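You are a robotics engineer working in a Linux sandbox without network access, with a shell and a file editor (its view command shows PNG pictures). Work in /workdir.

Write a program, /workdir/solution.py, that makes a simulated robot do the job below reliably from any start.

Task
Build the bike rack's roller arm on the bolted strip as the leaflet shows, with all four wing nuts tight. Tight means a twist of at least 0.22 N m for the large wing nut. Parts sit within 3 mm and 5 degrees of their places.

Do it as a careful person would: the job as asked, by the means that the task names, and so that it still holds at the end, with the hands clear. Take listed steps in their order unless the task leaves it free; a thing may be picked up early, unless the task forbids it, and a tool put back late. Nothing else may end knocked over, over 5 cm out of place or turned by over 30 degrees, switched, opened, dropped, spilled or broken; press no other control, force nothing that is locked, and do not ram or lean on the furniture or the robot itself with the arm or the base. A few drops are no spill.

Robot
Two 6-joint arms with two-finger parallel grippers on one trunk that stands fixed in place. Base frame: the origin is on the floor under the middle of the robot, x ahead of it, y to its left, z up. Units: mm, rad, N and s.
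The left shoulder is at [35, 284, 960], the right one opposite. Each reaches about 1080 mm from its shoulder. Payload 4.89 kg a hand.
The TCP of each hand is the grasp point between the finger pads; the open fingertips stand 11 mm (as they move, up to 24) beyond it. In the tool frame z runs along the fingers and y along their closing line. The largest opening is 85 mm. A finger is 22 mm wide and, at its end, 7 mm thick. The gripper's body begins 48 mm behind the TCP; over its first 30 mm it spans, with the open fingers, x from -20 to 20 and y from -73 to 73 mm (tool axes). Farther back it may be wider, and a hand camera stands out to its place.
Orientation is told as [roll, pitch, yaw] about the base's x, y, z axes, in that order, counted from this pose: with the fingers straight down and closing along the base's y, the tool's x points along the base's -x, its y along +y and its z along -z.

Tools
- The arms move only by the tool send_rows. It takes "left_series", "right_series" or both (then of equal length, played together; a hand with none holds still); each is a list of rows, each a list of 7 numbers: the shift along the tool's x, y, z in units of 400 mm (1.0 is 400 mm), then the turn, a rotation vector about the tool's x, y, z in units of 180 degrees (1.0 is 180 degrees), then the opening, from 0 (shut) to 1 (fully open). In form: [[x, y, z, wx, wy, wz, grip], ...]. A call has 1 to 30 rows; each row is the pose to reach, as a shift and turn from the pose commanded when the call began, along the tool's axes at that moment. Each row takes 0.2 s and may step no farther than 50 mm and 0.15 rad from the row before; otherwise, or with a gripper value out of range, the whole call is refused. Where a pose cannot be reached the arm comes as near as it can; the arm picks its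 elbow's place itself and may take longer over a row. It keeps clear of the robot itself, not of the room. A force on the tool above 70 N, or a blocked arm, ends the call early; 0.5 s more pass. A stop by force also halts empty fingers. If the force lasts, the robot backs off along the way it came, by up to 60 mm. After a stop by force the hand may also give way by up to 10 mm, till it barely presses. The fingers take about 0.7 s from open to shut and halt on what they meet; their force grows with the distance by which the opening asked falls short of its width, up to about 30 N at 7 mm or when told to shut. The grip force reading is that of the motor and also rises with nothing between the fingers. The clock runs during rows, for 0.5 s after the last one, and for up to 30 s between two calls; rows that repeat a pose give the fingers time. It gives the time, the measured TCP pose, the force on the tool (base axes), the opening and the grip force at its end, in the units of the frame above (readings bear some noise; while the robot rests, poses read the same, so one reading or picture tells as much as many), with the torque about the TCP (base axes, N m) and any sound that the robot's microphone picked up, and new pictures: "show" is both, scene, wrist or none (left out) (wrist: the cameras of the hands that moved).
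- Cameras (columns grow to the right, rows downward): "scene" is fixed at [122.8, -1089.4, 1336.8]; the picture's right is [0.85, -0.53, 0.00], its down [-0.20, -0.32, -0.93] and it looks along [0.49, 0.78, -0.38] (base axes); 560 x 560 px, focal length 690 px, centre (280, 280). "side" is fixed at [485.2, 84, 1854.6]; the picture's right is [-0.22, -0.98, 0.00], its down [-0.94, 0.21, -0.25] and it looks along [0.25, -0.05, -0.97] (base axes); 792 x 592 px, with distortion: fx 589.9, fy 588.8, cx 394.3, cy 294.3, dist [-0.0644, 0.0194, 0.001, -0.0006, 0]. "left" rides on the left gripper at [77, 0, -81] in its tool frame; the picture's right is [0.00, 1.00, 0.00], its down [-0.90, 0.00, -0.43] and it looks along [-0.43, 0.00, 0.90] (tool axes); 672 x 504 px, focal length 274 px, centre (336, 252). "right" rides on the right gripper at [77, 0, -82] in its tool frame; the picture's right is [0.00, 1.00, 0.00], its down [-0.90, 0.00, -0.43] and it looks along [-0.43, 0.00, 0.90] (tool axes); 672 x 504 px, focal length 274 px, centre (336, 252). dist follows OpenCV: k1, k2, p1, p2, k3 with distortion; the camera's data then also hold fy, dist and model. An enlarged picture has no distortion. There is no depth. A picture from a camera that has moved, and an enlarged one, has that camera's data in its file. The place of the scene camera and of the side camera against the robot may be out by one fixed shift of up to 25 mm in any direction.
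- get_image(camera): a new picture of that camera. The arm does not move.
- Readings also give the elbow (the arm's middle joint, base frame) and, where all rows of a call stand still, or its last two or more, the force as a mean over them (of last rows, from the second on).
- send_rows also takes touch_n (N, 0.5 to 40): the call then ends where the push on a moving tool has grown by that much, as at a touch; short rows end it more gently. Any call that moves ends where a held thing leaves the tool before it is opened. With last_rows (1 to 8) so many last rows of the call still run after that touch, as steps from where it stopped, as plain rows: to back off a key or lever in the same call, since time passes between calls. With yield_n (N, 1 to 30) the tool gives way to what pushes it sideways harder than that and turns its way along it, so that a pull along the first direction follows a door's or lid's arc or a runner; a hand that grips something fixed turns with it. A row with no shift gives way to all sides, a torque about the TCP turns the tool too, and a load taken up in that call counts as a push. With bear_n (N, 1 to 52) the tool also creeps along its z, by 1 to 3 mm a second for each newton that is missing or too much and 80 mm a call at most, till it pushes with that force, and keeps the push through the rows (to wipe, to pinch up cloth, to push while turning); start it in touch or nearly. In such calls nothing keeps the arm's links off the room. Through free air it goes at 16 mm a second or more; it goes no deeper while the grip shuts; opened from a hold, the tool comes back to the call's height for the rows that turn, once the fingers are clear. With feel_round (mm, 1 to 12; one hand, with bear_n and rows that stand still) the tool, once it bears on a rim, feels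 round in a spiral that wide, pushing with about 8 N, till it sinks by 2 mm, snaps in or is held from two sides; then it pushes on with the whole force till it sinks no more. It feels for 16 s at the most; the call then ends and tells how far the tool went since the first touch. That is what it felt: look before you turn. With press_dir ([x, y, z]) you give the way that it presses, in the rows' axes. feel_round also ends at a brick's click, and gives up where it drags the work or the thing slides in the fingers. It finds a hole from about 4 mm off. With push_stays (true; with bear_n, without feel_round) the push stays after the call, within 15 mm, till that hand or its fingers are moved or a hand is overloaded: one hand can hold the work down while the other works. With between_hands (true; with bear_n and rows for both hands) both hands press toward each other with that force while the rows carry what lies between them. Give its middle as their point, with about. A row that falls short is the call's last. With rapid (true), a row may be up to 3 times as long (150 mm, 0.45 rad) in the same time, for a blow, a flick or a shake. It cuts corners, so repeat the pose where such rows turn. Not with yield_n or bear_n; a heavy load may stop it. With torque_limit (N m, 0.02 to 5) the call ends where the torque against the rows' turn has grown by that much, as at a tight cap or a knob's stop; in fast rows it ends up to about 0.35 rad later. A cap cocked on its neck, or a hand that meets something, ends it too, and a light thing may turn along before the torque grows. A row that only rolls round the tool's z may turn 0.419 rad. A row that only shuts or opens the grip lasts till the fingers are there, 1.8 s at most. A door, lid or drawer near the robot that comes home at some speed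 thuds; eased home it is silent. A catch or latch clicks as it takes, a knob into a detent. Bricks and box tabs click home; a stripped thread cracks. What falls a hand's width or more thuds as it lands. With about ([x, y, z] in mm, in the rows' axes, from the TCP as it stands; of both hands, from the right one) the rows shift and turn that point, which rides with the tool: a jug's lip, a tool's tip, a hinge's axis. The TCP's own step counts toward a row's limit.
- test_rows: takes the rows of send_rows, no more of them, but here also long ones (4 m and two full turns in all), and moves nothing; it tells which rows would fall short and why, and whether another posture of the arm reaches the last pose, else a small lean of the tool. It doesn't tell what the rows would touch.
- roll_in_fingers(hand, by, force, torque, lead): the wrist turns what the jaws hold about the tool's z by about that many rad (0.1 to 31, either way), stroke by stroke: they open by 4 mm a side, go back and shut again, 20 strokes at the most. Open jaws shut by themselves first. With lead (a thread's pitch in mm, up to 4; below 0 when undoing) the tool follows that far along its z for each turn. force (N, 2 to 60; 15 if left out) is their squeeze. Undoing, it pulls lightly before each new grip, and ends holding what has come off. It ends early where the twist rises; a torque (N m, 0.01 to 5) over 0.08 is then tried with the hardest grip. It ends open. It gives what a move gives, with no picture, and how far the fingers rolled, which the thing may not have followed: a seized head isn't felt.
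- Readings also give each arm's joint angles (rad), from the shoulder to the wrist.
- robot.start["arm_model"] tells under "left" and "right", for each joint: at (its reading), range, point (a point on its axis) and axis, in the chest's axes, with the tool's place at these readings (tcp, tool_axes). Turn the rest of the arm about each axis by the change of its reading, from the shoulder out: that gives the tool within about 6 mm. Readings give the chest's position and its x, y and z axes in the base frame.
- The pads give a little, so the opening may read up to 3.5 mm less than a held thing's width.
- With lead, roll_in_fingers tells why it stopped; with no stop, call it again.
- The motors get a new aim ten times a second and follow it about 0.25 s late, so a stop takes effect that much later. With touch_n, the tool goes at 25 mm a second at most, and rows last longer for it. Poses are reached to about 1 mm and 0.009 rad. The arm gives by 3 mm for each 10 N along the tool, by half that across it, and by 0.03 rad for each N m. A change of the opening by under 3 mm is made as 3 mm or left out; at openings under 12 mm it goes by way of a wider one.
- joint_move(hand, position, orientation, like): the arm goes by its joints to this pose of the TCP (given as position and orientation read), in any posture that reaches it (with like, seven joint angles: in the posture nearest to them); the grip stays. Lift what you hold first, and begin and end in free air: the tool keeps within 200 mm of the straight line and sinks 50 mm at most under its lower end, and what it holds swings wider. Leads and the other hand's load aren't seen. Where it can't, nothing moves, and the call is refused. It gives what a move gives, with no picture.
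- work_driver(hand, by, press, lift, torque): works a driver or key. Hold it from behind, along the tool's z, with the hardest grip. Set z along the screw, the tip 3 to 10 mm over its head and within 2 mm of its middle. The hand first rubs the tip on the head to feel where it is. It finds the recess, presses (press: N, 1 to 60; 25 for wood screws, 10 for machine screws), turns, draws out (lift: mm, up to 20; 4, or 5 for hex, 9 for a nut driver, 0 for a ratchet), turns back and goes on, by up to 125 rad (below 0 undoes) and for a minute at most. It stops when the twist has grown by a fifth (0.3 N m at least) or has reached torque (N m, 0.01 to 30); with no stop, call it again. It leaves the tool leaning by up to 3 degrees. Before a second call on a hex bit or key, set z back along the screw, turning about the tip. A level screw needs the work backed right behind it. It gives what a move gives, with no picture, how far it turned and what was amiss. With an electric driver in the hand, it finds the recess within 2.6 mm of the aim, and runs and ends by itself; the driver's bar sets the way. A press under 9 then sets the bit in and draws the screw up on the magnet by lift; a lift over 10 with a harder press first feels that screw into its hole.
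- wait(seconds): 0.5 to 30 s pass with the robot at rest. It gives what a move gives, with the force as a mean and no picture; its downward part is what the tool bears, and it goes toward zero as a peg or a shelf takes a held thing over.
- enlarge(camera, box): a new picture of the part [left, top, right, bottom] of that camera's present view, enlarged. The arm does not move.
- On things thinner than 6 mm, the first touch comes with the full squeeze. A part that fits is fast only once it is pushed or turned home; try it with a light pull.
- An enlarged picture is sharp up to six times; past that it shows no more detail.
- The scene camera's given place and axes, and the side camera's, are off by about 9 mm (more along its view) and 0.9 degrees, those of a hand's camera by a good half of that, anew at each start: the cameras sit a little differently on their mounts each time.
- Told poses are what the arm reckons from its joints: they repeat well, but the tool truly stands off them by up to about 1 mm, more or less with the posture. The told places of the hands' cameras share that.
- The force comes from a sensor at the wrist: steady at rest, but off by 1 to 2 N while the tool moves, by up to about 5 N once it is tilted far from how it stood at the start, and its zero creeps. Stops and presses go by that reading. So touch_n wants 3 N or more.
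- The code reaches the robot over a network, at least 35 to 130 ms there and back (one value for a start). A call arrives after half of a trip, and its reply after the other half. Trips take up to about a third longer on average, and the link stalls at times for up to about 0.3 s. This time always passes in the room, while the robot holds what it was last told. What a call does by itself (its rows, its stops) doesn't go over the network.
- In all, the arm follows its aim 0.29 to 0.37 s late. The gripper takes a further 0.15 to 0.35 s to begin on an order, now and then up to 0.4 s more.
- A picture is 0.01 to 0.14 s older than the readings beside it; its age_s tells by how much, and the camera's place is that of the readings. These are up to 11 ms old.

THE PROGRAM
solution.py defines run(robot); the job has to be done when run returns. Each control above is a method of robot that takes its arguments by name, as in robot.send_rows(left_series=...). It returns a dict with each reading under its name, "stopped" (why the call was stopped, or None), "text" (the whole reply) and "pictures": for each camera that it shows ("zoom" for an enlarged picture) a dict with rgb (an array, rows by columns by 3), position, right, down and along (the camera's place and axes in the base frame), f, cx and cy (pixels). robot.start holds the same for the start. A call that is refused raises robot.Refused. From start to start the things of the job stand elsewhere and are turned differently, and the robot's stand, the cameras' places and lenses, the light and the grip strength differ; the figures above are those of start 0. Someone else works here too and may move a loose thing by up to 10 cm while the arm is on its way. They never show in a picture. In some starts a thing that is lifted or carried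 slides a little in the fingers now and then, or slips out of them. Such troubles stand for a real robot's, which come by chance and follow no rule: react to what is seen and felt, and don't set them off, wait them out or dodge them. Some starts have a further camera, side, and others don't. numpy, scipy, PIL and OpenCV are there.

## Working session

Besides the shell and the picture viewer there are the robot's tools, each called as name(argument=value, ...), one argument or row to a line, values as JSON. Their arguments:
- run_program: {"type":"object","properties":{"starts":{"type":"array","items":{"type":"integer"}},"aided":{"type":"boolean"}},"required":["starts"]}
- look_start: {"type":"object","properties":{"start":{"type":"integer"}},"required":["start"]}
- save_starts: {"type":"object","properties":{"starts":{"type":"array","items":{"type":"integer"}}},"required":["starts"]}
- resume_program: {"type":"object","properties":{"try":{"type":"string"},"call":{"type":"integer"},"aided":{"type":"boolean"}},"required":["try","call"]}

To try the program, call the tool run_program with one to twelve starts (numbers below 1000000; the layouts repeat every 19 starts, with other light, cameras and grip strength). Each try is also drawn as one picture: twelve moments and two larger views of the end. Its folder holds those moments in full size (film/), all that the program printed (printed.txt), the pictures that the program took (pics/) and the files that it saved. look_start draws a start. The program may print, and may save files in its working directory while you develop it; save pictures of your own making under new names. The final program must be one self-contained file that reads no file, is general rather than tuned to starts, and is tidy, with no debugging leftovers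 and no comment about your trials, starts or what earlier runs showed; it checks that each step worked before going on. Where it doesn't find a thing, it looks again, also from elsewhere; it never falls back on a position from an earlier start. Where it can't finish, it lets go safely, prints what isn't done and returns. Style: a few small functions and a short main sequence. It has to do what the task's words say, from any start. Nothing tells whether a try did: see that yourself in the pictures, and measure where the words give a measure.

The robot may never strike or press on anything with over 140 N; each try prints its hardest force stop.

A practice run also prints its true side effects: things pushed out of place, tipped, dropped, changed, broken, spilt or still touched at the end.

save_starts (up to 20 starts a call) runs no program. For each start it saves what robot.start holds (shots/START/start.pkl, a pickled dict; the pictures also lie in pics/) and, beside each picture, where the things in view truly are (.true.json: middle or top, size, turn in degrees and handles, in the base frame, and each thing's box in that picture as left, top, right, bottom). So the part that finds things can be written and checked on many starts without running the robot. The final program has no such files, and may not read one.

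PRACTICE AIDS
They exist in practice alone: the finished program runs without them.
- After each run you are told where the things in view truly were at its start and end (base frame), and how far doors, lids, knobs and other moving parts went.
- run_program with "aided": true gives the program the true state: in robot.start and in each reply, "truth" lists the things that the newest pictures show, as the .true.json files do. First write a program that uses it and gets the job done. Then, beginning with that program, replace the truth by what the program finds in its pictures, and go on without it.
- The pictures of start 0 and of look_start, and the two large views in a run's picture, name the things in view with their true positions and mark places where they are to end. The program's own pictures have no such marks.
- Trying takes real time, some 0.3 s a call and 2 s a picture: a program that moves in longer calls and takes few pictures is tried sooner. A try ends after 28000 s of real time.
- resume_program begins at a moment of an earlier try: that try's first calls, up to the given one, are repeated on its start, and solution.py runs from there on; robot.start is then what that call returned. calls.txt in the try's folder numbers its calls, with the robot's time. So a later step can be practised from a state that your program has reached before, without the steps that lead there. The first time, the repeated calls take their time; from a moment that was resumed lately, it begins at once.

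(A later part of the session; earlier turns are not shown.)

```bash
cd /workdir && cat src/8_handle.py src/8_nuts.py src/9_main.py
```

```text
# ---------------------------------------------------------------- getting about and looking round

CRUISE, HOVER = 145.0, 68.0  # the least heights of hand and load over the mat: to cross it, to look at a part
VIEWPOINTS = [(-25, 245), (-25, -245), (130, 90), (130, -90), (60, 450), (60, -450), (-170, 150), (-170, -150)]


def lowest(arm, T, opening):
    """The height of the lowest point of hand and load."""
    return apply(T, np.vstack([hand_points(round(opening), round(opening)), arm.carried()]))[:, 2].min()


def raised(arm, T, height, opening):
    return shifted(T, max(0, height - lowest(arm, T, opening)) * Z)


def room_at(arm, relief, T):
    room = arm.headroom(relief, T, FULL_OPENING, arm.width, 8)
    return min(room, relief.headroom(apply(T, arm.carried()), 8)) if arm.load else room


def travel(bench, arm, target, opening=None):
    """Rise, cross over whatever stands in between, and come down at the target."""
    for other in bench.arms:
        if other is not arm and norm((other.T - other.home)[:3, 3]) > 20:
            travel(bench, other, other.home)
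    relief = bench.relief()
    for height in bench.frame[2, 3] + CRUISE + np.arange(0, 200, 25):
        up, over = (arm.drawn_in(raised(arm, T, height, arm.width)) for T in (arm.T, target))
        if min(room_at(arm, relief, T) for T in arm.between(up, over, 42)) > 6:
            break
    if opening is not None:
        arm.move(up)
        arm.asked = opening
    arm.move(up, over, target)


def overlook(bench, arm, spot):
    """A wide view from high over a spot of the mat."""
    travel(bench, arm, arm.drawn_in(pose(spot + 380 * Z, DOWN)))
    return arm.look_wide()


def find_bench(left, right):
    """Find the strip from above, and make the two arms agree on where it is."""
    right.move(right.home)
    for x, y in ((700, 0), (620, 160), (620, -120), (780, 80)):
        left.move(left.drawn_in(pose([x, y, 1110], turn(Y, -8) @ DOWN)))
        rough, match = rough_bench(left.view(left.enlarge((0, 0), left.lens.size)))
        if match < 0.6:
            continue
        views = [overlook(Bench(rough, [left, right]), arm, apply(rough, [*spot, 0]))
                 for arm, spot in zip((left, right), VIEWPOINTS)]
        (frame, share), (other, other_share) = (exact_bench(view, rough) for view in views)
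        if min(share, other_share) > SURE:
            bench, shift = Bench(frame, [left, right]), (frame - other)[:3, 3]
            right.shift, right.T, views[1].T = shift, shifted(right.T, shift), shifted(views[1].T, shift)
            for view in views:
                take_stock(bench, view)
            return bench
    raise Mishap("the bolted strip was not found")


def survey(bench, kind, spots):
    """Look down from over the spots, then from further places for as long as a part of the kind is missing."""
    further = apply(bench.frame, np.c_[VIEWPOINTS, np.zeros(len(VIEWPOINTS))])
    further = sorted(further, key=lambda spot: norm(spot - spots[0])) if spots else further
    for spot in itertools.chain(spots, itertools.takewhile(lambda _: bench.lacks(kind), further)):
        arm = max(bench.arms, key=lambda arm: (spot[1] + 40) * arm.shoulder[1])
        take_stock(bench, overlook(bench, arm, np.r_[spot[:2], bench.frame[2, 3]]))


# ---------------------------------------------------------------- taking and setting down

def nearest_alike(kind, T, to):
    """Of the moves that leave a part looking the same, the one that brings T nearest to a pose."""
    alike = symmetries(kind)
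    return alike[np.einsum("kij,ij->k", (T @ alike)[:, :3, :3], to[:3, :3]).argmax()]


def locate(bench, arm, part, radius, least=SEEN):
    """Look closely at a loose part and bring its pose up to date."""
    view = arm.look(apply(part.T, part.shape.points), radius + 6)
    before, (part.T, part.share) = part.T, refit(bench, part, view, radius)
    if part.share < SURE and radius > 10:
        anyhow = identify(bench, view.behind(bench.things(part)), apply(before, part.shape.centre), [part.kind], True)
        if anyhow and anyhow.share > part.share + 0.08:
            part.T = anyhow.T
            part.T, part.share = refit(bench, part, view, 2)
    part.T = part.T @ nearest_alike(part.kind, part.T, before)
    if part.share < least:
        part.T = before
        raise Mishap(f"the {part.kind} is not where it was")


def reaim(bench, plan, before, within):
    """The tool's pose for a part that was planned at another pose; None if that calls for a new plan."""
    part, was = plan.part, apply(before, plan.part.shape.centre)
    shift, yaw = part.centre - was, rotvec(part.T[:3, :3] @ before[:3, :3].T) * Z
    tool = pose(was + shift * [1, 1, part.kind != "nut"], turn(yaw)) @ pose(-was) @ plan.tool
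    lacking = max(0, CLEARANCE - plan.arm.headroom(bench.relief(part), tool, plan.opening, plan.grasp.width, 0))
    near = norm(shift) < within and norm(yaw) < 0.2 and angle_between(part.T, before) < (12 if within > 4 else 25)
    return shifted(tool, lacking * Z) if near and lacking < 2 and plan.arm.spare_reach(tool) > -3 else None


def squeezed(part, held, grasp):
    """A part's pose in the tool's frame once the pads have squared and centred it."""
    alike = nearest_alike(part.kind, held, inv(grasp.T))
    contact, line = apply(held @ alike, grasp.contact), (held @ alike @ grasp.T)[:3, 1]
    return pose(contact * [1, 0, 1], swing(line, Y)) @ pose(-contact) @ held


def pick(bench, plan):
    """Take a part as planned. Gives False, with the hand empty, if a closer look calls for a new plan."""
    arm, part, planned = plan.arm, plan.part, plan.part.T
    height = max(bench.frame[2, 3] + HOVER, apply(part.T, part.shape.points)[:, 2].max() + 15)
    travel(bench, arm, arm.drawn_in(raised(arm, plan.tool, height, plan.opening)), plan.opening)
    locate(bench, arm, part, 26)
    tool = reaim(bench, plan, planned, 6)
    if tool is None:
        return False
    back = unit(Z - tool[2, 1] * tool[:3, 1])  # along the pads' faces
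    above = arm.drawn_in(raised(arm, shifted(tool, 20 * back), height - 6, plan.opening))
    touched = arm.feel((above, 5), (shifted(tool, 20 * back), 5), (shifted(tool, 4 * back), 5), (tool, 1.5))
    if touched and (arm.T - tool)[2, 3] > 3.5:
        arm.move(shifted(arm.T, 10 * back))
        raise Mishap(f"something is in the way of the {part.kind}")
    floor, planned, plan.tool = arm.T[2, 3] + 1 if touched else -np.inf, part.T, tool
    locate(bench, arm, part, 7, 0.7 * SEEN)
    tool = reaim(bench, plan, planned, 4)
    if tool is None:
        return False
    arm.settle(shifted(tool, max(0, floor - tool[2, 3]) * Z), 0.6 if part.kind == "nut" else 1.2)
    arm.grip(0)
    if not -4 < arm.width - plan.grasp.width < 2.5:
        arm.grip(plan.opening)
        raise Mishap(f"the fingers missed the {part.kind}")
    arm.load, arm.grasp, arm.held = part, plan.grasp, squeezed(part, inv(arm.T) @ part.T, plan.grasp)
    bench.loose.remove(part)
    return True


def check_hold(bench, arm, view):
    """Fit the held part's pose in the hand anew; gives whether it has stayed about as it was."""
    shape, before, axes = arm.load.shape, arm.T @ arm.held, arm.T[:3, :3]
    T, share = fit(shape, before, view, [1.5, 0.4, 0.5, 0.7, 2, 0.7], axes, 0.3)
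    contact = pose(apply(arm.T, [0, 0, fingertip(arm.width) - 6]))
    slid = [shifted(contact @ spin(axes[:, 1], a) @ inv(contact) @ before, -drop * Z)
            for a in range(-24, 25, 8) for drop in (0, 3, 6, 10)]
    other, its_share = best_fit(shape, slid, view, 6, [3, 0.5, 2, 1.5, 8, 2], 4, axes=axes, least=0.3)
    if its_share > max(1.15 * share, SEEN):
        T, share = other, its_share
    if share > 0.7 * SEEN:
        arm.held = inv(arm.T) @ T
    return norm(apply(arm.T @ arm.held, shape.points) - apply(before, shape.points), axis=1).max() < 4


def set_down(bench, arm, goals):
    """Set the held part down on the mat in one of the goal poses, and see how it lies."""
    part, relief = arm.load, bench.relief()
    for _ in range(2):
        place = best_place(arm, arm.grasp, arm.held, goals, relief)
        if place.tool is None:
            raise Mishap(f"there is no room for the {part.kind}")
        travel(bench, arm, arm.drawn_in(raised(arm, place.tool, bench.frame[2, 3] + HOVER, arm.width)))
        if check_hold(bench, arm, arm.look(apply(arm.T, arm.carried()), 12)):
            break
    hover, goal = arm.T, goals[np.argmin([angle_between(T, place.tool @ arm.held) for T in goals])]
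    tool = best_place(arm, arm.grasp, arm.held, goal[None], relief).tool
    tool = place.tool if tool is None else tool
    above = arm.drawn_in(raised(arm, tool, bench.frame[2, 3] + HOVER - 6, arm.width))
    arm.feel((above, 5), (shifted(tool, 4 * Z), 5), (shifted(tool, -4 * Z), 1.2), touch=5)
    if (arm.T - tool)[2, 3] > 8:
        bench.clutter.append(prism(ring(25, 12), 0, 60).at(pose(goal[:3, 3])))
        raise Mishap(f"something is in the way of the {part.kind}")
    resting = rests_near(Part(part.kind, arm.T @ arm.held))[0]
    part.T, part.moves = bench.ground.rested(part.shape, resting, resting[:3, 3] + 1e4 * Z), part.moves + 1
    bench.loose.append(part)
    arm.let_go(place.opening)
    arm.move(arm.drawn_in(shifted(arm.T, (hover - arm.T)[2, 3] * Z)))
    locate(bench, arm, part, 20)


def put_aside(bench, arm):
    """Set the held part down at any free place."""
    part = Part(arm.load.kind, arm.T @ arm.held)
    rests = [bench.frame @ pose(p) for kind, p in RESTS if kind == part.kind and kind != "washer"]
    choices = [np.array([T, T @ spin(Z, 180)][:SPINS[part.kind]]) for T in rests] or [
        np.array([resting_at(part.shape, T, spot) for T in attitudes_there])
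        for attitudes_there in resting_turns(part) for spot in free_spots(bench, part, part.centre)]
    relief = bench.relief()
    for goals in choices:
        if best_place(arm, arm.grasp, arm.held, goals, relief).tool is not None:
            return set_down(bench, arm, goals)
    raise Mishap(f"there is no room for the {part.kind}")


# ---------------------------------------------------------------- putting parts on the bolts

NUDGES = [(0, 0)] + [r * np.array(d) for r in (0.9, 1.8) for d in ((1, 0), (-1, 0), (0, 1), (0, -1))] + [(0, 0)]


def bolts_of(seat):
    return dict(fork=INNER, cover=BOLT_Y).get(seat.kind, (seat.T[1, 3],))


def standoff(bench, arm, seat, entry, relief, rank):
    """A pose near the entry from which the camera sees both the held part and the tips of its bolts."""
    tips = apply(bench.strip, [(*p, z) for y in bolts_of(seat) for p in ring(5.5, 8, (0, y)) for z in (BOLT_TOP, BOLT_TOP - 9)])

    def cost(T):
        hidden = arm.sight(T).behind(arm.load.shape.at(T @ arm.held)).screened(tips).mean()
        unfit = arm.spare_reach(T) < 0 or room_at(arm, relief, T) < 2
        return norm((T - entry)[:2, 3]) + 200 * hidden + 300 * unfit

    shifts = [np.zeros(2)] + [p for radius in (10, 20, 30, 42, 56) for p in ring(radius, 12)]
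    return arm.drawn_in(sorted((shifted(entry, [*p, 18]) for p in shifts), key=cost)[2 * rank])


def find_bolts(bench, arm, seat, view):
    """Fit the strip, which is loose in its cleats, to the tips of the seat's bolts."""
    ys, T, slack = bolts_of(seat), bench.strip, 3.0
    view = view.behind(arm.load.shape.at(arm.T @ arm.held))
    if seat.kind in ("washer", "nut"):  # the bare bolt mirrors the cover, so that its edges are faint
        T, slack = best_fit(bolt_in_cover(ys[0], seat.kind == "nut"), [T], view, 7, [3, 3, 0.3, 0, 0, 0.5], least=0.3)[0], 0.5
    T, share = best_fit(bolt_tips(ys), [T], view.behind(bench.things()), 2.4 * slack,
                        [slack, slack, 0.3, 0, 0, 1.5 * (len(ys) > 1)], least=0.3)
    if share > SEEN:
        bench.strip = T
    return share > SEEN


def align(bench, arm, seat):
    """Bring the held part just over its bolts. Gives the plan to mount it, and the tool's pose as it enters."""
    for attempt in range(4):
        relief = bench.relief()
        plan = best_mount(bench, arm, arm.grasp, arm.held, seat, relief)
        if plan.tool is None:
            break
        goal, middle = inv(bench.strip) @ plan.tool @ arm.held, arm.load.shape.centre
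        depth = BOLT_TOP + middle[2] - apply(goal, middle)[2]
        outlook = standoff(bench, arm, seat, shifted(plan.tool, depth * Z), relief, attempt)
        if min(room_at(arm, relief, T) for T in arm.between(arm.T, outlook, 10)) > 2 and angle_between(arm.T, outlook) < 10:
            arm.move(outlook)
        else:
            travel(bench, arm, outlook)
        tips = apply(bench.strip, [(0, y, z) for y in bolts_of(seat) for z in (BOLT_TOP, BOLT_TOP - 20)])
        view = arm.look(np.vstack([apply(arm.T, arm.carried()), tips]), 12)
        if check_hold(bench, arm, view) & find_bolts(bench, arm, seat, view):
            plan.tool = bench.strip @ goal @ inv(arm.held)
            entry = shifted(plan.tool, depth * Z)
            arm.move(shifted(entry, 10 * Z), shifted(entry, 3 * Z))
            arm.settle(shifted(entry, 3 * Z), 0.4)
            return plan, entry
    raise Mishap(f"the {seat.kind} could not be lined up with its bolt")


def lower(arm, target):
    """Lower the held part to the target, nudging it sideways wherever it catches. Gives whether it got there."""
    for nudge in NUDGES:
        height = (arm.T - target)[2, 3]
        legs = ((height + 1, 2), (max(height - 7, 2), 1.5), (2, 3.5), (-1, 1.5))
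        arm.feel(*((shifted(target, [*nudge, z]), step) for z, step in legs))
        if (arm.T - target)[2, 3] < 3:
            return True
    return False


def seated(bench, arm, seat):
    """Whether the camera sees a part on the seat."""
    T = bench.strip @ seat.T
    view = arm.look(apply(T, seat.shape.points), 10).behind(bench.things() + bench.bolts())
    guesses = [T @ spin(Z, a) for a in dict(spacer=(0, 15, 30)).get(seat.kind, (0,))]
    found, share = best_fit(seat.shape, guesses, view, 3, [1, 1, 0.7, 0.5, 0.5, 8 if len(guesses) > 1 else 0.5], least=0.25)
    return share > 0.8 * SEEN


def mount(bench, arm, seat):
    """Thread the held part on its bolts, lower it as far as the hand can go, and let go."""
    for _ in range(3):
        plan, entry = align(bench, arm, seat)
        try:
            down = lower(arm, plan.tool)
        except Slip:
            arm.let_go(plan.opening)
            if seated(bench, arm, seat):
                return
            raise
        if down or (entry - arm.T)[2, 3] > 5 and (arm.T - plan.tool)[2, 3] < 6:
            arm.let_go(plan.opening)
            if not seated(bench, arm, seat):
                print("not seen on its seat")
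            return
        arm.feel((shifted(arm.T, ((entry - arm.T)[2, 3] + 15) * Z), 4), touch=15)
    raise Mishap(f"the {seat.kind} does not go onto its bolt")


# ---------------------------------------------------------------- the wing nuts

TURNING_OPENING = 48.0


def roll(arm, degrees, step, **options):
    """Turn the tool about its axis, following the thread."""
    angles = np.linspace(0, degrees, int(np.ceil(abs(degrees) / step)) + 1)[1:]
    return arm.send([[0, 0, PITCH * a / 360, 0, 0, np.radians(a), arm.asked] for a in angles], **options)


def start_thread(bench, arm, seat):
    """Set the held nut on its bolt and turn it till the thread draws it down."""
    for _ in range(3):
        plan, entry = align(bench, arm, seat)
        arm.feel((shifted(entry, -5 * Z), 1.2), touch=5)
        top, stroke = arm.T[2, 3], arm.twist(arm.T) + 160
        if entry[2, 3] - top > 0.8:
            roll(arm, stroke, 21, bear_n=5)
            if top - arm.T[2, 3] > 0.5:
                return
            roll(arm, -stroke, 21, bear_n=2)
        arm.move(shifted(arm.T, 15 * Z))
    raise Mishap("the nut does not take the thread")


def regrip(arm):
    """Open, go back by half a turn and take the nut again."""
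    back = [[0, 0, 0, 0, 0, -k * np.pi / 8, TURNING_OPENING] for k in range(9)]
    arm.send(back + [back[-1][:6] + [0]])
    arm.asked = 0.0


def screw_on(bench, arm, seat):
    start_thread(bench, arm, seat)
    nut, tip = arm.T @ arm.held, apply(bench.strip, [0, seat.T[1, 3], BOLT_TOP])
    arm.let_go(TURNING_OPENING)
    arm.settle(shifted(levelled(nut), (tip - nut[:3, 3]) * [1, 1, 0]) @ nearest_alike("nut", arm.held, inv(arm.grasp.T)) @ arm.grasp.T, 0.5)
    for stroke in range(20):
        regrip(arm)
        if roll(arm, 180, 22.5, torque_limit=0.1) if stroke < 9 else (roll(arm, 90, 4, torque_limit=0.1) or roll(arm, 90, 4, torque_limit=0.1)):
            break
    for k in range(25):
        roll(arm, 2, 1)
        arm.read(arm.robot.wait(seconds=0.5))
        if arm.moment[2] > 0.36:
            break
    arm.grip(TURNING_OPENING)


# ---------------------------------------------------------------- the job

def recover(bench, kind, spots):
    """After a mishap: empty the hands and see how things lie now."""
    for arm in bench.arms:
        if arm.load:
            put_aside(bench, arm)
    survey(bench, kind, spots)


def fill(bench, seat):
    """Put a part on a seat, first clearing away what it would shut in."""
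    troubles = 0
    for _ in range(24):
        plan = plan_clearing(bench)
        plan = plan if plan.part else plan_for(bench, seat)
        try:
            if not plan.part:
                raise Mishap(f"no {seat.kind} can be taken")
            if not pick(bench, plan):
                continue
            if plan.goals is not None:
                set_down(bench, plan.arm, plan.goals)
                continue
            (screw_on if seat.kind == "nut" else mount)(bench, plan.arm, seat)
            bench.mounted.append(seat)
            return
        except Mishap as trouble:
            print(f"Trying again: {trouble}.")
            troubles += 1 if plan.part else 4
            if troubles > 7:
                break
            if plan.part:
                plan.part.misses += 1
            recover(bench, (plan.part or seat).kind, [plan.part.centre] if plan.part else [])
    raise Mishap(f"no {seat.kind} could be put on")


def run(robot):
    left, right = Arm(robot, "left"), Arm(robot, "right")
    bench = find_bench(left, right)
    for seat in SEATS:
        fill(bench, seat)
    for arm in bench.arms:
        travel(bench, arm, arm.home)
```

```bash
cd /workdir && cat dev/dbg.py dev/x1.py dev/p3.py dev/lg.py dev/sum.py dev/v2.py dev/rp.py dev/mk.sh
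```

```text
# ================= development logging (not part of the final program)
import pickle, time, traceback, os
np.set_printoptions(precision=1, suppress=True, linewidth=250)
class Spy:
    def __init__(s, robot, n=0):
        s._r, s.n, s.clock, s.start, s.Refused, s.last = robot, n, 0, robot.start, robot.Refused, robot.start
    def __getattr__(s, name):
        f = getattr(s._r, name)
        def call(**kw):
            try: r = f(**kw)
            except Exception as e:
                log('REFUSED', name, str(e)[:300]); raise
            if s.clock > CAP: raise KeyboardInterrupt('time cap')
            s.n += 1; s.clock = r.get('clock', s.clock); s.last = r
            t = r.get('text', '')
            for line in t.split('\n'):
                if 'sound' in line.lower() or 'heard' in line.lower() or 'thud' in line or 'crack' in line: log('SOUND', line[:200])
            return r
        return call
SPY = None; BENCH = None; CAP = 1900
def log(*a):
    with open('log.txt', 'a') as f: f.write(f'{SPY.n:4d} {SPY.clock:6.1f} ' + ' '.join(f'{x:.2f}' if isinstance(x, (float, np.floating)) else str(x) for x in a) + '\n')
def state(b):
    return dict(call=SPY.n, frame=b.frame, strip=b.strip, loose=[(p.kind, p.T, p.share, p.misses, p.moves) for p in b.loose], mounted=len(b.mounted),
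                clutter=[(c.corners, c.normals) for c in b.clutter],
                arms=[{k: v for k, v in vars(a).items() if k not in ('robot', 'lens', 'load', 'grasp')} |
                      dict(_lens=(a.lens.f, a.lens.centre, a.lens.size), _load=a.load and a.load.kind,
                           _grasp=a.grasp and (a.grasp.T, a.grasp.contact, a.grasp.width)) for a in b.arms])
def restore(st, robot):
    arms = []
    for d in st['arms']:
        a = Arm.__new__(Arm); vars(a).update(d); a.robot = robot; f, c, size = d['_lens']
        a.lens = View(dict(rgb=np.zeros((size[1], size[0], 3), np.uint8), f=f, cx=c[0] + .5, cy=c[1] + .5), a.told_eye)
        a.load = d['_load'] and Part(d['_load'], np.eye(4)); a.grasp = d['_grasp'] and Grasp(*d['_grasp']); arms.append(a)
    b = Bench(st['frame'], arms); b.strip = st['strip']; b.loose = [Part(*p) for p in st['loose']]; b.mounted = SEATS[:st['mounted']]
    b.clutter = [Solid(*c) for c in st['clutter']]
    return b
def dump(tag, b, **more):
    with open('states.pkl', 'ab') as f: pickle.dump(dict(state(b), tag=tag, **more), f)
def wrap(name):
    def deco(w):
        f = globals()[name]; globals()[name] = lambda *a, **k: w(f, *a, **k)
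    return deco
def wrapm(name):
    def deco(w):
        f = getattr(Arm, name); setattr(Arm, name, lambda *a, **k: w(f, *a, **k))
    return deco
def dpose(A, B, c):
    return f'd{apply(B, c) - apply(A, c)} a{np.degrees(rotvec(B[:3, :3] @ A[:3, :3].T))}'
LAST = {}
@wrapm('view')
def _(f, arm, picture):
    v = f(arm, picture); LAST['view'] = v; return v
@wrap('best_fit')
def _(f, *a, **k):
    r = f(*a, **k); LAST['fit'] = r; return r
@wrap('fit')
def _(f, *a, **k):
    r = f(*a, **k); LAST.setdefault('fits', []).append(r); return r
@wrapm('send')
def _(f, arm, rows, **k):
    r = f(arm, rows, **k)
    if r and 'touch_n' not in k and 'torque_limit' not in k: log('STOP', r[:200], arm.force)
    return r
@wrapm('feel')
def _(f, arm, *legs, **k):
    r = f(arm, *legs, **k); log('   feel', 'touch' if r else 'free', 'left', (arm.T - legs[-1][0])[:3, 3], 'F', arm.force, '' if not r or 'as much as was asked' in r else r[:150]); return r
@wrapm('settle')
def _(f, arm, T, within):
    n = SPY.n; f(arm, T, within); log('   settle', SPY.n - n, (arm.T - T)[:3, 3], angle_between(arm.T, T))
@wrap('take_stock')
def _(f, b, view):
    dump('stock', b, view=view.T); t = time.process_time(); f(b, view)
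    log('stock %.1fs' % (time.process_time() - t), 'lacks', [k for k in SHAPE if b.lacks(k)], 'clutter', len(b.clutter), ' '.join(f'{p.kind[:2]}{p.share:.2f}' + (f'/{tilt_of(p.T):.0f}' if 3 < tilt_of(p.T) < 87 else '') for p in b.loose))
@wrap('locate')
def _(f, b, arm, part, radius, *a):
    T = part.T; st = state(b); i = b.loose.index(part)
    try: f(b, arm, part, radius, *a)
    finally:
        log('  locate', part.kind, radius, part.share, dpose(T, part.T, part.shape.centre), 'at', apply(inv(b.frame), part.centre), 'r%.0f e%.0f' % tuple(np.degrees(np.arcsin(part.T[2, 1:3].clip(-1, 1)))))
        dump('locate', b, view=LAST['view'].T, index=i, before=T, radius=radius, side=arm.side)
@wrap('check_hold')
def _(f, b, arm, view):
    H = arm.held; LAST['fits'] = []; r = f(b, arm, view)
    log('  hold', r, 'tight', LAST['fits'][0][1], 'broad', LAST['fit'][1], dpose(H, arm.held, arm.load.shape.centre), 'w', arm.width)
    dump('hold', b, view=view.T, before=H, side=arm.side); return r
@wrap('find_bolts')
def _(f, b, arm, seat, view):
    S = b.strip; r = f(b, arm, seat, view)
    log('  bolts', LAST['fit'][1], dpose(S, b.strip, [0, seat.T[1, 3], BOLT_TOP]), 'total', dpose(b.frame, b.strip, [0, seat.T[1, 3], BOLT_TOP]))
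    dump('bolts', b, view=view.T, before=S, side=arm.side); return r
@wrap('seated')
def _(f, b, arm, seat, *a):
    r = f(b, arm, seat, *a); T, s = LAST['fit']
    log('  seated', r, s, dpose(b.strip @ seat.T, T, seat.shape.centre)); dump('seated', b, view=LAST['view'].T, found=T, side=arm.side); return r
@wrap('pick')
def _(f, b, plan):
    k = plan.part.kind
    log('pick', k, plan.arm.side, 'cost %.0f tilt %.0f twist %.0f open %.0f' % (plan.cost, tilt_of(plan.tool), plan.arm.twist(plan.tool), plan.opening), 'grasp', grasps(k).index(plan.grasp) if plan.grasp in grasps(k) else 'pinch', 'relay' if plan.goals is not None else '')
    r = f(b, plan); log('  picked', r, 'w', plan.arm.width, 'of', plan.grasp.width); return r
@wrapm('grip')
def _(f, arm, opening):
    f(arm, opening)
    if opening == 0: log('   shut', arm.width, 'F', arm.force)
@wrap('set_down')
def _(f, b, arm, goals):
    log('set_down'); f(b, arm, goals)
@wrap('fill')
def _(f, b, seat):
    global BENCH; BENCH = b
    log('=== seat', SEATS.index(seat), seat.kind, seat.T[1:3, 3], 'cpu %.0f' % time.process_time()); dump('fill', b); f(b, seat)
_print = print
def print(*a):
    log('PRINT', *a); _print(*a)
_run = run
def run(robot):
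    global SPY; SPY = Spy(robot)
    try: _run(SPY)
    except (Exception, KeyboardInterrupt):
        log(traceback.format_exc()); _print('CRASH')
    log('END')
def states(folder):
    out = []
    with open(folder + '/states.pkl', 'rb') as f:
        while True:
            try: out.append(pickle.load(f))
            except EOFError: return out
@wrap('roll')
def _(f, arm, degrees, step, **k):
    r = f(arm, degrees, step, **k); log('   roll', degrees, k, 'STOPPED' if r else '', 'twist', arm.twist(arm.T), apply(inv(BENCH.strip), arm.T[:3, 3]), 'F', arm.force, 'M', str(list(arm.moment)).replace('np.float64',''), 'w', arm.width, (r or '')[:40]); return r

# experiment: upright every nut, then pick it by the boss and put it back
def _run(robot):
    global BENCH
    left, right = Arm(robot, "left"), Arm(robot, "right")
    BENCH = bench = find_bench(left, right)
    for part in [p for p in bench.loose if p.kind == 'nut']:
        log('=== seat 0 nut')
        for k in range(6):
            if SPY.clock > 330: return
            if part.T[2, 2] > 0.97 and part.moves: log('UPRIGHT'); break
            plan = plan_relay(bench, part, SEATS[-1], bench.relief(part))
            try:
                if not plan.part: log('NOPLAN'); break
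                if pick(bench, plan): set_down(bench, plan.arm, plan.goals)
            except Mishap as e:
                log('PRINT', e)
                if part not in bench.loose and not plan.arm.load: break
                if plan.arm.load: put_aside(bench, plan.arm)
                elif 'where it was' in str(e): break
    for arm in bench.arms: travel(bench, arm, arm.home)
exec(open('dev/p1.py').read().split("if __name__")[0])
for n in map(int,sys.argv[1:]):
  arms=mkarms(n); B=pose([COVER[n][0]-100,COVER[n][1],752]); bench=Bench(B,arms); t0=time.time()
  bench.loose=[Part(k,T) for k,T in pickle.load(open(f'tmp/stock{n}.pkl','rb')) if k=='nut']; bench.mounted=SEATS[:-4]; out=[]
  for part in list(bench.loose):
    s=''
    for k in range(3):
        rel=bench.relief(part); pl=plan_relay(bench,part,SEATS[-1],rel); s+=desc(pl)
        if not pl.part: break
        pc=best_place(pl.arm,pl.grasp,inv(pl.grasp.T),pl.goals,rel); T=pc.tool@inv(pl.grasp.T)
        s+='g%.0f>t%.0f tw%.0f n%.0f(%d,%d) '%(pl.grasp.cost,tilt_of(pc.tool),pl.arm.twist(pc.tool),np.degrees(np.arccos(T[2,2])),*apply(inv(B),T[:3,3])[:2])
        T=rests_near(Part('nut',T))[0]; part.T=bench.ground.rested(part.shape,T,T[:3,3]+1000*Z)
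        if T[2,2]>.9: break
    out.append(s); bench.loose.remove(part)
  print(n,'%.0fs'%(time.time()-t0),'| '.join(out))
# compact log: lg.py folder [from [to]]
import sys,re
f=sys.argv[1]; a=int(sys.argv[2]) if len(sys.argv)>2 else 0; b=int(sys.argv[3]) if len(sys.argv)>3 else 1e9; n=0
for l in open('runs/'+f+'/log.txt'):
    w=l.split()
    if w and w[0].isdigit(): n=int(w[0])
    if not w or not a<=n<=b or (len(w)>2 and w[2] in ('settle','set_down','stock') and '-a' not in sys.argv): continue
    if len(w)>3 and w[2:4]==['feel','free'] and '-a' not in sys.argv: continue
    l=re.sub(r'\s+',' ',l).replace('[ ','[').replace(' ]',']')
    print(l[:230])
# per-seat one-line summary of a log
import sys,re
for f in sys.argv[1:]:
    out=[f]; 
    for l in open(f+'/log.txt'):
        w=l.split()
        if len(w)<3 or not w[0].isdigit(): continue
        k=w[2]
        if k=='===': out.append(f'\n{w[4]}{w[5][:2]}@{w[0]}/{float(w[1]):.0f}')
        elif k=='pick': out.append(f'{w[4][0].upper()}{w[3][:2]}t{w[8]}'+('R' if w[-1]=='relay' else ''))
        elif k=='locate': out.append('l'+w[5][1:])
        elif k=='picked': out.append('w%+.1f'%(float(w[5])-float(w[7])) if w[3]=='True' else 'replan')
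        elif k=='hold': out.append('h'+w[5][1:]+('' if w[3]=='True' else '!'))
        elif k=='bolts': out.append('b'+w[3][1:])
        elif k=='feel' and w[3]=='touch': out.append('T'+re.search(r'\[(.*?)\]',l).group(1).split()[2])
        elif k=='seated': out.append('s'+w[4][1:])
        elif k=='stock': out.append('*')
        elif k in('PRINT','SOUND','STOP','REFUSED'): out.append('<'+' '.join(w[3:]).replace('Trying again: ','')[:38]+'>')
    s=' '.join(out)
    print('\n'.join(x for x in s.split('\n') if not x[:4] in ('16nu','17nu','18nu','19nu') or '-n' in sys.argv[0]))
# v2.py folder:call[p] ... : draw looks with fits from several runs
exec(open('dev/rp.py').read())
ims=[]
for a in sys.argv[1:]:
    f,c=a.split(':'); folder='runs/'+f; S=states(folder); plain=c.endswith('p'); c=int(c.rstrip('p'))
    st=[s for s in S if s['call']==c and 'view' in s and s['tag']!='stock'][-1]
    b,arm,v=scene(folder,st); items=[]
    if st['tag']=='locate': p=b.loose[st['index']]; items=[(p.shape,p.T)]
    elif st['tag']=='seated': items=[(SEATS[min(st['mounted'],19)].shape,st['found'])]
    else:
        items=[(arm.load.shape,arm.T@arm.held)]
        if st['tag']=='bolts': items.append((bolt_tips(bolts_of(SEATS[st['mounted']])),b.strip))
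    im=draw(v,[] if plain else items); im=cv2.resize(im,(448,336),interpolation=cv2.INTER_AREA); ims.append(label(im,f"{a} {st['tag']}"))
sheet(ims,3 if len(ims)>4 or len(ims)==3 else 2)
# replay helpers: exec after off.py
exec(open('dev/off.py').read())
_s=open('dev/dbg.py').read()
exec(_s[_s.index('def restore('):_s.index('def dump(')]); exec(_s[_s.index('def states('):_s.index("@wrap('roll')")]); exec(_s[_s.index('def dpose('):_s.index('LAST = {}')])
@lru_cache(None)
def picmap(folder):
    calls=[int(l.split()[0]) for l in open(folder+'/calls.txt') if 'enlarge' in l]
    files=sorted(glob.glob(folder+'/pics/*_zoom.png'),key=lambda f:int(os.path.basename(f).split('_')[0]))
    return dict(zip(calls[len(calls)-len(files):],files))
def pic(folder,call): return load(picmap(folder)[call])
def scene(folder,st):
    b=restore(st,None); arm=b.arms[st.get('side')=='right']
    tool=st['view']@inv(arm.eye)
    return b,arm,View(pic(folder,st['call']),st['view'],arm.fingers(tool))
def wide(folder,last,T,arm):
    P=[pic(folder,c) for c in range(last-3,last+1)]
    a, b, c, d = (np.asarray(tile["rgb"], np.float32)[..., :3] + 1 for tile in P)
    top, bottom = (np.hstack([l, r * np.median(l[:, -2:] / r[:, :2], (0, 1))]) for l, r in ((a, b), (c, d)))
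    return View(dict(P[0],rgb=np.vstack([top, bottom * np.median(top[-2:] / bottom[:2], (0, 1))])),T,arm.fingers(T@inv(arm.eye)))
#!/bin/bash
# mk.sh [extra files...] : build solution.py from src + extras
cd /workdir; cat src/[0-9]*.py "$@" > solution.py; python3 -c "import ast;ast.parse(open('solution.py').read())"
```

```bash
cd /workdir
ls runs | tail -20; grep -n "roll" runs/015_start1/log.txt | sed -e 's/  */ /g' | cut -c1-170 | awk 'NR<=32'; cat dev/p1.py dev/off.py
```

```text
011_start5
011_start7
011_start8
011_start9
012_start0
013_start0
014_start0
014_start1
014_start5
014_start9
015_start0
015_start1
015_start5
015_start9
016_start0
016_start11
016_start13
016_start14
016_start17
016_start7
27: 46 107.5 === seat 2 roller [141.5 23. ] cpu 18
28: 46 107.5 pick roller left cost 1 tilt 1 twist -1 open 48 grasp 0 
29: 50 120.7 locate roller 26 0.62 d[0.4 0.4 1.5] a[-0.3 0.4 -0.3] at [-119.6 147.6 31.1]
31: 52 124.2 locate roller 7 0.63 d[ 0.2 0.2 -0.2] a[ 0. -0.1 0.1] at [-119.5 147.8 30.9]
39: 63 144.3 === seat 3 roller [-141.5 23. ] cpu 19
40: 63 144.3 pick roller right cost 0 tilt 1 twist -3 open 48 grasp 0 
41: 68 159.7 locate roller 26 0.76 d[-2.1 -1. 2.7] a[-0.4 -1.3 -2.3] at [-58.2 139.3 32.8]
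43: 70 162.9 locate roller 7 0.69 d[ 0.1 0.4 -1.2] a[ 0.1 -0.1 -3.2] at [-58.1 139.7 31.6]
358: 623 1257.1 roll 319.64 {'bear_n': 5} twist -159.79 [ 1.5 140.7 145.4] F [ 0.3 -0.6 6.4] M [(-0.09), (0.11), (0.02)] w 16.80 
359: 624 1261.3 roll -319.64 {'bear_n': 2} twist 159.52 [ 1.1 141.3 145.4] F [0.3 1.6 1.2] M [(-0.18), (0.09), (0.0)] w 16.80 
364: 630 1271.4 roll 319.96 {'bear_n': 5} twist -159.65 [ 1.3 141.8 142.5] F [-1.7 0.9 4.7] M [(-0.14), (-0.09), (0.03)] w 16.80 
366: 635 1282.4 roll 180 {'torque_limit': 0.1} twist -159.09 [ 0.1 141.6 141.1] F [0.3 1. 0. ] M [(-0.14), (0.02), (0.03)] w 16.80 
367: 637 1290.2 roll 180 {'torque_limit': 0.1} twist -159.33 [ -0.1 141.5 140.8] F [0.6 1.5 1.3] M [(-0.18), (0.13), (0.03)] w 16.80 
368: 639 1297.2 roll 180 {'torque_limit': 0.1} twist -159.07 [ -0.2 141.6 140.6] F [ 0.7 1.7 -0.1] M [(-0.22), (0.09), (0.03)] w 16.80 
369: 641 1304.7 roll 180 {'torque_limit': 0.1} twist -159.26 [ 0.1 141.5 139.9] F [ 0.4 1.7 -0.5] M [(-0.22), (-0.02), (0.03)] w 16.80 
370: 643 1311.9 roll 180 {'torque_limit': 0.1} twist -159.39 [ 0.1 141.5 139.6] F [0.4 1.6 0.4] M [(-0.2), (-0.02), (0.04)] w 16.80 
371: 645 1319.7 roll 180 {'torque_limit': 0.1} twist -158.98 [ -0.2 141.6 139. ] F [1.1 0.9 0.1] M [(-0.12), (0.15), (0.03)] w 16.80 
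372: 647 1327.2 roll 180 {'torque_limit': 0.1} twist -159.15 [ 0.4 141.6 138. ] F [ 0.4 0.8 -0.1] M [(-0.07), (-0.02), (0.03)] w 16.80 
373: 649 1334.8 roll 180 {'torque_limit': 0.1} twist -159.22 [ 0.1 141.7 137.4] F [0.7 0.7 0.6] M [(-0.08), (0.04), (0.04)] w 16.80 
374: 651 1341.3 roll 180 {'torque_limit': 0.1} twist -159.23 [ -0. 141.6 137.1] F [1.4 1.3 0.9] M [(-0.16), (0.11), (0.02)] w 16.80 
375: 653 1351.0 roll 90 {'torque_limit': 0.1} twist -69.41 [ 0.1 141.7 136.6] F [ 0.9 1.6 -0.2] M [(-0.24), (0.11), (0.04)] w 16.80 
376: 654 1356.3 roll 90 {'torque_limit': 0.1} twist -159.17 [ 0.2 141.6 136.3] F [1. 0.7 0.8] M [(-0.12), (0.12), (0.03)] w 16.80 
377: 656 1366.1 roll 90 {'torque_limit': 0.1} twist -69.25 [ 0.1 141.7 135.9] F [0.2 0.7 0.6] M [(-0.11), (0.03), (0.04)] w 16.80 
378: 657 1370.9 roll 90 {'torque_limit': 0.1} STOPPED twist -138.95 [ 0.1 141.8 135.7] F [ 0.8 1.3 -0.1] M [(-0.17), (0.12), (-0.18)] w 15.60 stopped in row 20 (right han
379: 658 1372.1 roll 2 {} twist -139.47 [ 0.1 141.8 135.7] F [1.1 0.7 0.8] M [(-0.1), (0.12), (0.21)] w 15.60 
380: 660 1374.3 roll 2 {} twist -141.43 [ 0.2 141.9 135.7] F [0.9 0.6 0.4] M [(-0.11), (0.1), (0.32)] w 15.90 
381: 662 1376.5 roll 2 {} twist -142.84 [ 0.2 141.8 135.7] F [ 0.4 0.4 -0.1] M [(-0.12), (0.06), (0.51)] w 15.90 
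420: 744 1551.0 roll 311.63 {'bear_n': 5} twist -160.14 [ 2.1 44.5 143. ] F [3.6 1.7 5.9] M [(-0.29), (-0.04), (0.04)] w 16.80 
422: 750 1563.7 roll 180 {'torque_limit': 0.1} twist -160.43 [ 0.9 45.2 143.1] F [1.9 1.9 3.4] M [(-0.2), (0.05), (0.02)] w 16.80 
423: 752 1570.9 roll 180 {'torque_limit': 0.1} twist -160.66 [ 0.8 45.4 142.1] F [ 2.9 3.2 -0.8] M [(-0.2), (-0.06), (0.02)] w 16.80 
424: 754 1578.6 roll 180 {'torque_limit': 0.1} twist -160.64 [ 1.3 45.3 141.5] F [3.1 3.9 0.4] M [(-0.24), (-0.03), (0.03)] w 16.80 
425: 756 1586.4 roll 180 {'torque_limit': 0.1} twist -160.45 [ 1. 45.2 141.3] F [2.8 2.1 0.7] M [(-0.16), (-0.14), (0.02)] w 16.80 
exec(open('dev/off.py').read())
class F: pass
def mkarms(n):
    F.start=pickle.load(open(f'shots/{n}/start.pkl','rb')); return [Arm(F,s) for s in ('left','right')]
def desc(pl):
    if pl.cost==BLOCKED: return 'BLOCKED'
    a=pl.arm; k=pl.part.kind
    return f"{a.side[0]}{pl.cost:.0f}/t{tilt_of(pl.tool):.0f}"+('P' if pl.grasp not in grasps(k) else '')+('' if pl.opening>pl.grasp.width+13 else f'o{pl.opening-pl.grasp.width:.0f}')
if __name__=='__main__':
 for n in map(int,sys.argv[1:]):
  arms=mkarms(n); B=pose([COVER[n][0]-100,COVER[n][1],752]); bench=Bench(B,arms); t0=time.time()
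  bench.loose=[Part(k,T) for k,T in pickle.load(open(f'tmp/stock{n}.pkl','rb'))]; out=[]
  for kind,ys,z in LEAFLET:
    for k in range(4):
        if kind not in ('flange','fork'): break
        pl=plan_clearing(bench); part=pl.part
        if not part: break
        out.append('clear-'+part.kind+':'+desc(pl)); part.moves+=1; part.T=best_place(pl.arm,pl.grasp,inv(pl.grasp.T),pl.goals,bench.relief(part)).tool@inv(pl.grasp.T)
    out.append('|'+kind[:2])
    for y in ys:
      seat=Part(kind,pose([0,y,z])); s=[]
      for k in range(4):
        pl=plan_for(bench,seat); s.append(desc(pl))
        if pl.cost==BLOCKED: break
        if pl.goals is None: bench.loose.remove(pl.part); break
        pl.part.moves+=1; pl.part.T=best_place(pl.arm,pl.grasp,inv(pl.grasp.T),pl.goals,bench.relief(pl.part)).tool@inv(pl.grasp.T)
      out.append('>'.join(s)); bench.mounted.append(seat)
  print(n,f'{time.time()-t0:.0f}s',' '.join(out),flush=True)
# offline helpers
import glob, json, sys, os, pickle, time
for _f in sorted(glob.glob('/workdir/src/[0-9]*.py')): exec(compile(open(_f).read(),_f,'exec'))
np.set_printoptions(precision=2,suppress=True,linewidth=170)
def told_pose(p): return pose(p["position"], Rotation.from_matrix(np.c_[p["right"],p["down"],p["along"]]).as_matrix())
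def heading(v): return np.degrees(np.arctan2(v[1], v[0]))
def load(f):
    p=json.load(open(f[:-4]+'.json')); p['rgb']=cv2.imread(f)[:,:,::-1].copy(); return p
def draw(view,items,k=1,crop=None,solids=()):
    im=cv2.resize(view.rgb[:,:,::-1].clip(0,255).astype(np.uint8),None,fx=k,fy=k,interpolation=cv2.INTER_CUBIC); U=[]
    for s in solids:
        uv=(view.project(s.corners)+0.5)*k-0.5; n=len(uv)//2
        for a in (uv[:n],uv[n:]): cv2.polylines(im,[(a*16).astype(np.int32)],True,(255,255,0),1,cv2.LINE_AA,4)
    for s,T in items:
        _,uv,_,_=view.visible_edges(s,T); U.append(uv)
        for u in (uv+0.5)*k-0.5: cv2.circle(im,tuple((u*16).astype(int)),14,(255,0,255),-1,cv2.LINE_AA,4)
    if crop:
        U=np.vstack(U)*k
        if len(U)==0: U=np.array([[336*k,252*k]])
        c=(U.min(0)+U.max(0))/2; r=max((U.max(0)-U.min(0)).max()*0.65,30)
        im=cv2.resize(cv2.getRectSubPix(im,(int(2*r),int(2*r)),tuple(map(float,c))),(crop,crop),interpolation=cv2.INTER_AREA)
    return im
def sheet(ims,cols,out='tmp/s1.png'):
    ims=list(ims)
    while len(ims)%cols: ims.append(np.zeros_like(ims[0]))
    cv2.imwrite(out,np.vstack([np.hstack(ims[i:i+cols]) for i in range(0,len(ims),cols)]))
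def label(im,t,y=14):
    cv2.putText(im,t,(3,y),0,0.45,(0,0,0),3); cv2.putText(im,t,(3,y),0,0.45,(0,255,255),1); return im
COVER={0:(920,-15),1:(870,-165),2:(820,-165),3:(820,-65),4:(920,-15),5:(770,-65),6:(770,-65),7:(920,-15),8:(920,35),9:(820,-115),10:(970,-15),11:(870,-15),12:(870,-65),13:(820,-15),14:(920,-165),15:(820,-15),16:(920,-115),17:(920,-165),18:(870,-115)}
HAVE=[0,1,2,3,4,5,7,8,9,10,11,13,14,15,17,18]
def getlog(n): return pickle.load(open(glob.glob(f'/workdir/runs/01[01]_start{n}/log.pkl')[0],'rb'))
def tiles(log,side):
    P=[p for tag,s,T,p in log if tag=='tile' and s==side]
    a, b, c, d = (np.asarray(tile["rgb"], np.float32)[..., :3] + 1 for tile in P)
    top, bottom = (np.hstack([l, r * np.median(l[:, -2:] / r[:, :2], (0, 1))]) for l, r in ((a, b), (c, d)))
    return dict(P[0],rgb=np.vstack([top, bottom * np.median(top[-2:] / bottom[:2], (0, 1))]))
def truth(n):
    out=[]
    for f in glob.glob(f'/workdir/shots/{n}/pics/*.true.json'):
        for t in json.load(open(f))['things']:
            if not any(t['centre']==o['centre'] for o in out): out.append(t)
    return out
EYE=pickle.load(open('/workdir/tmp/eye.pkl','rb'))
def logview(n,side,T,p):
    E0,E=EYE[n,side]; return View(p,pose(T[:3,3],told_pose(p)[:3,:3]@E0[:3,:3].T)@E)
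def survey_view(n,side,log=None):
    log=log or getlog(n); T=[T for tag,s,T,p in log if s==side and tag=='tile'][0]; return logview(n,side,T,tiles(log,side))
```

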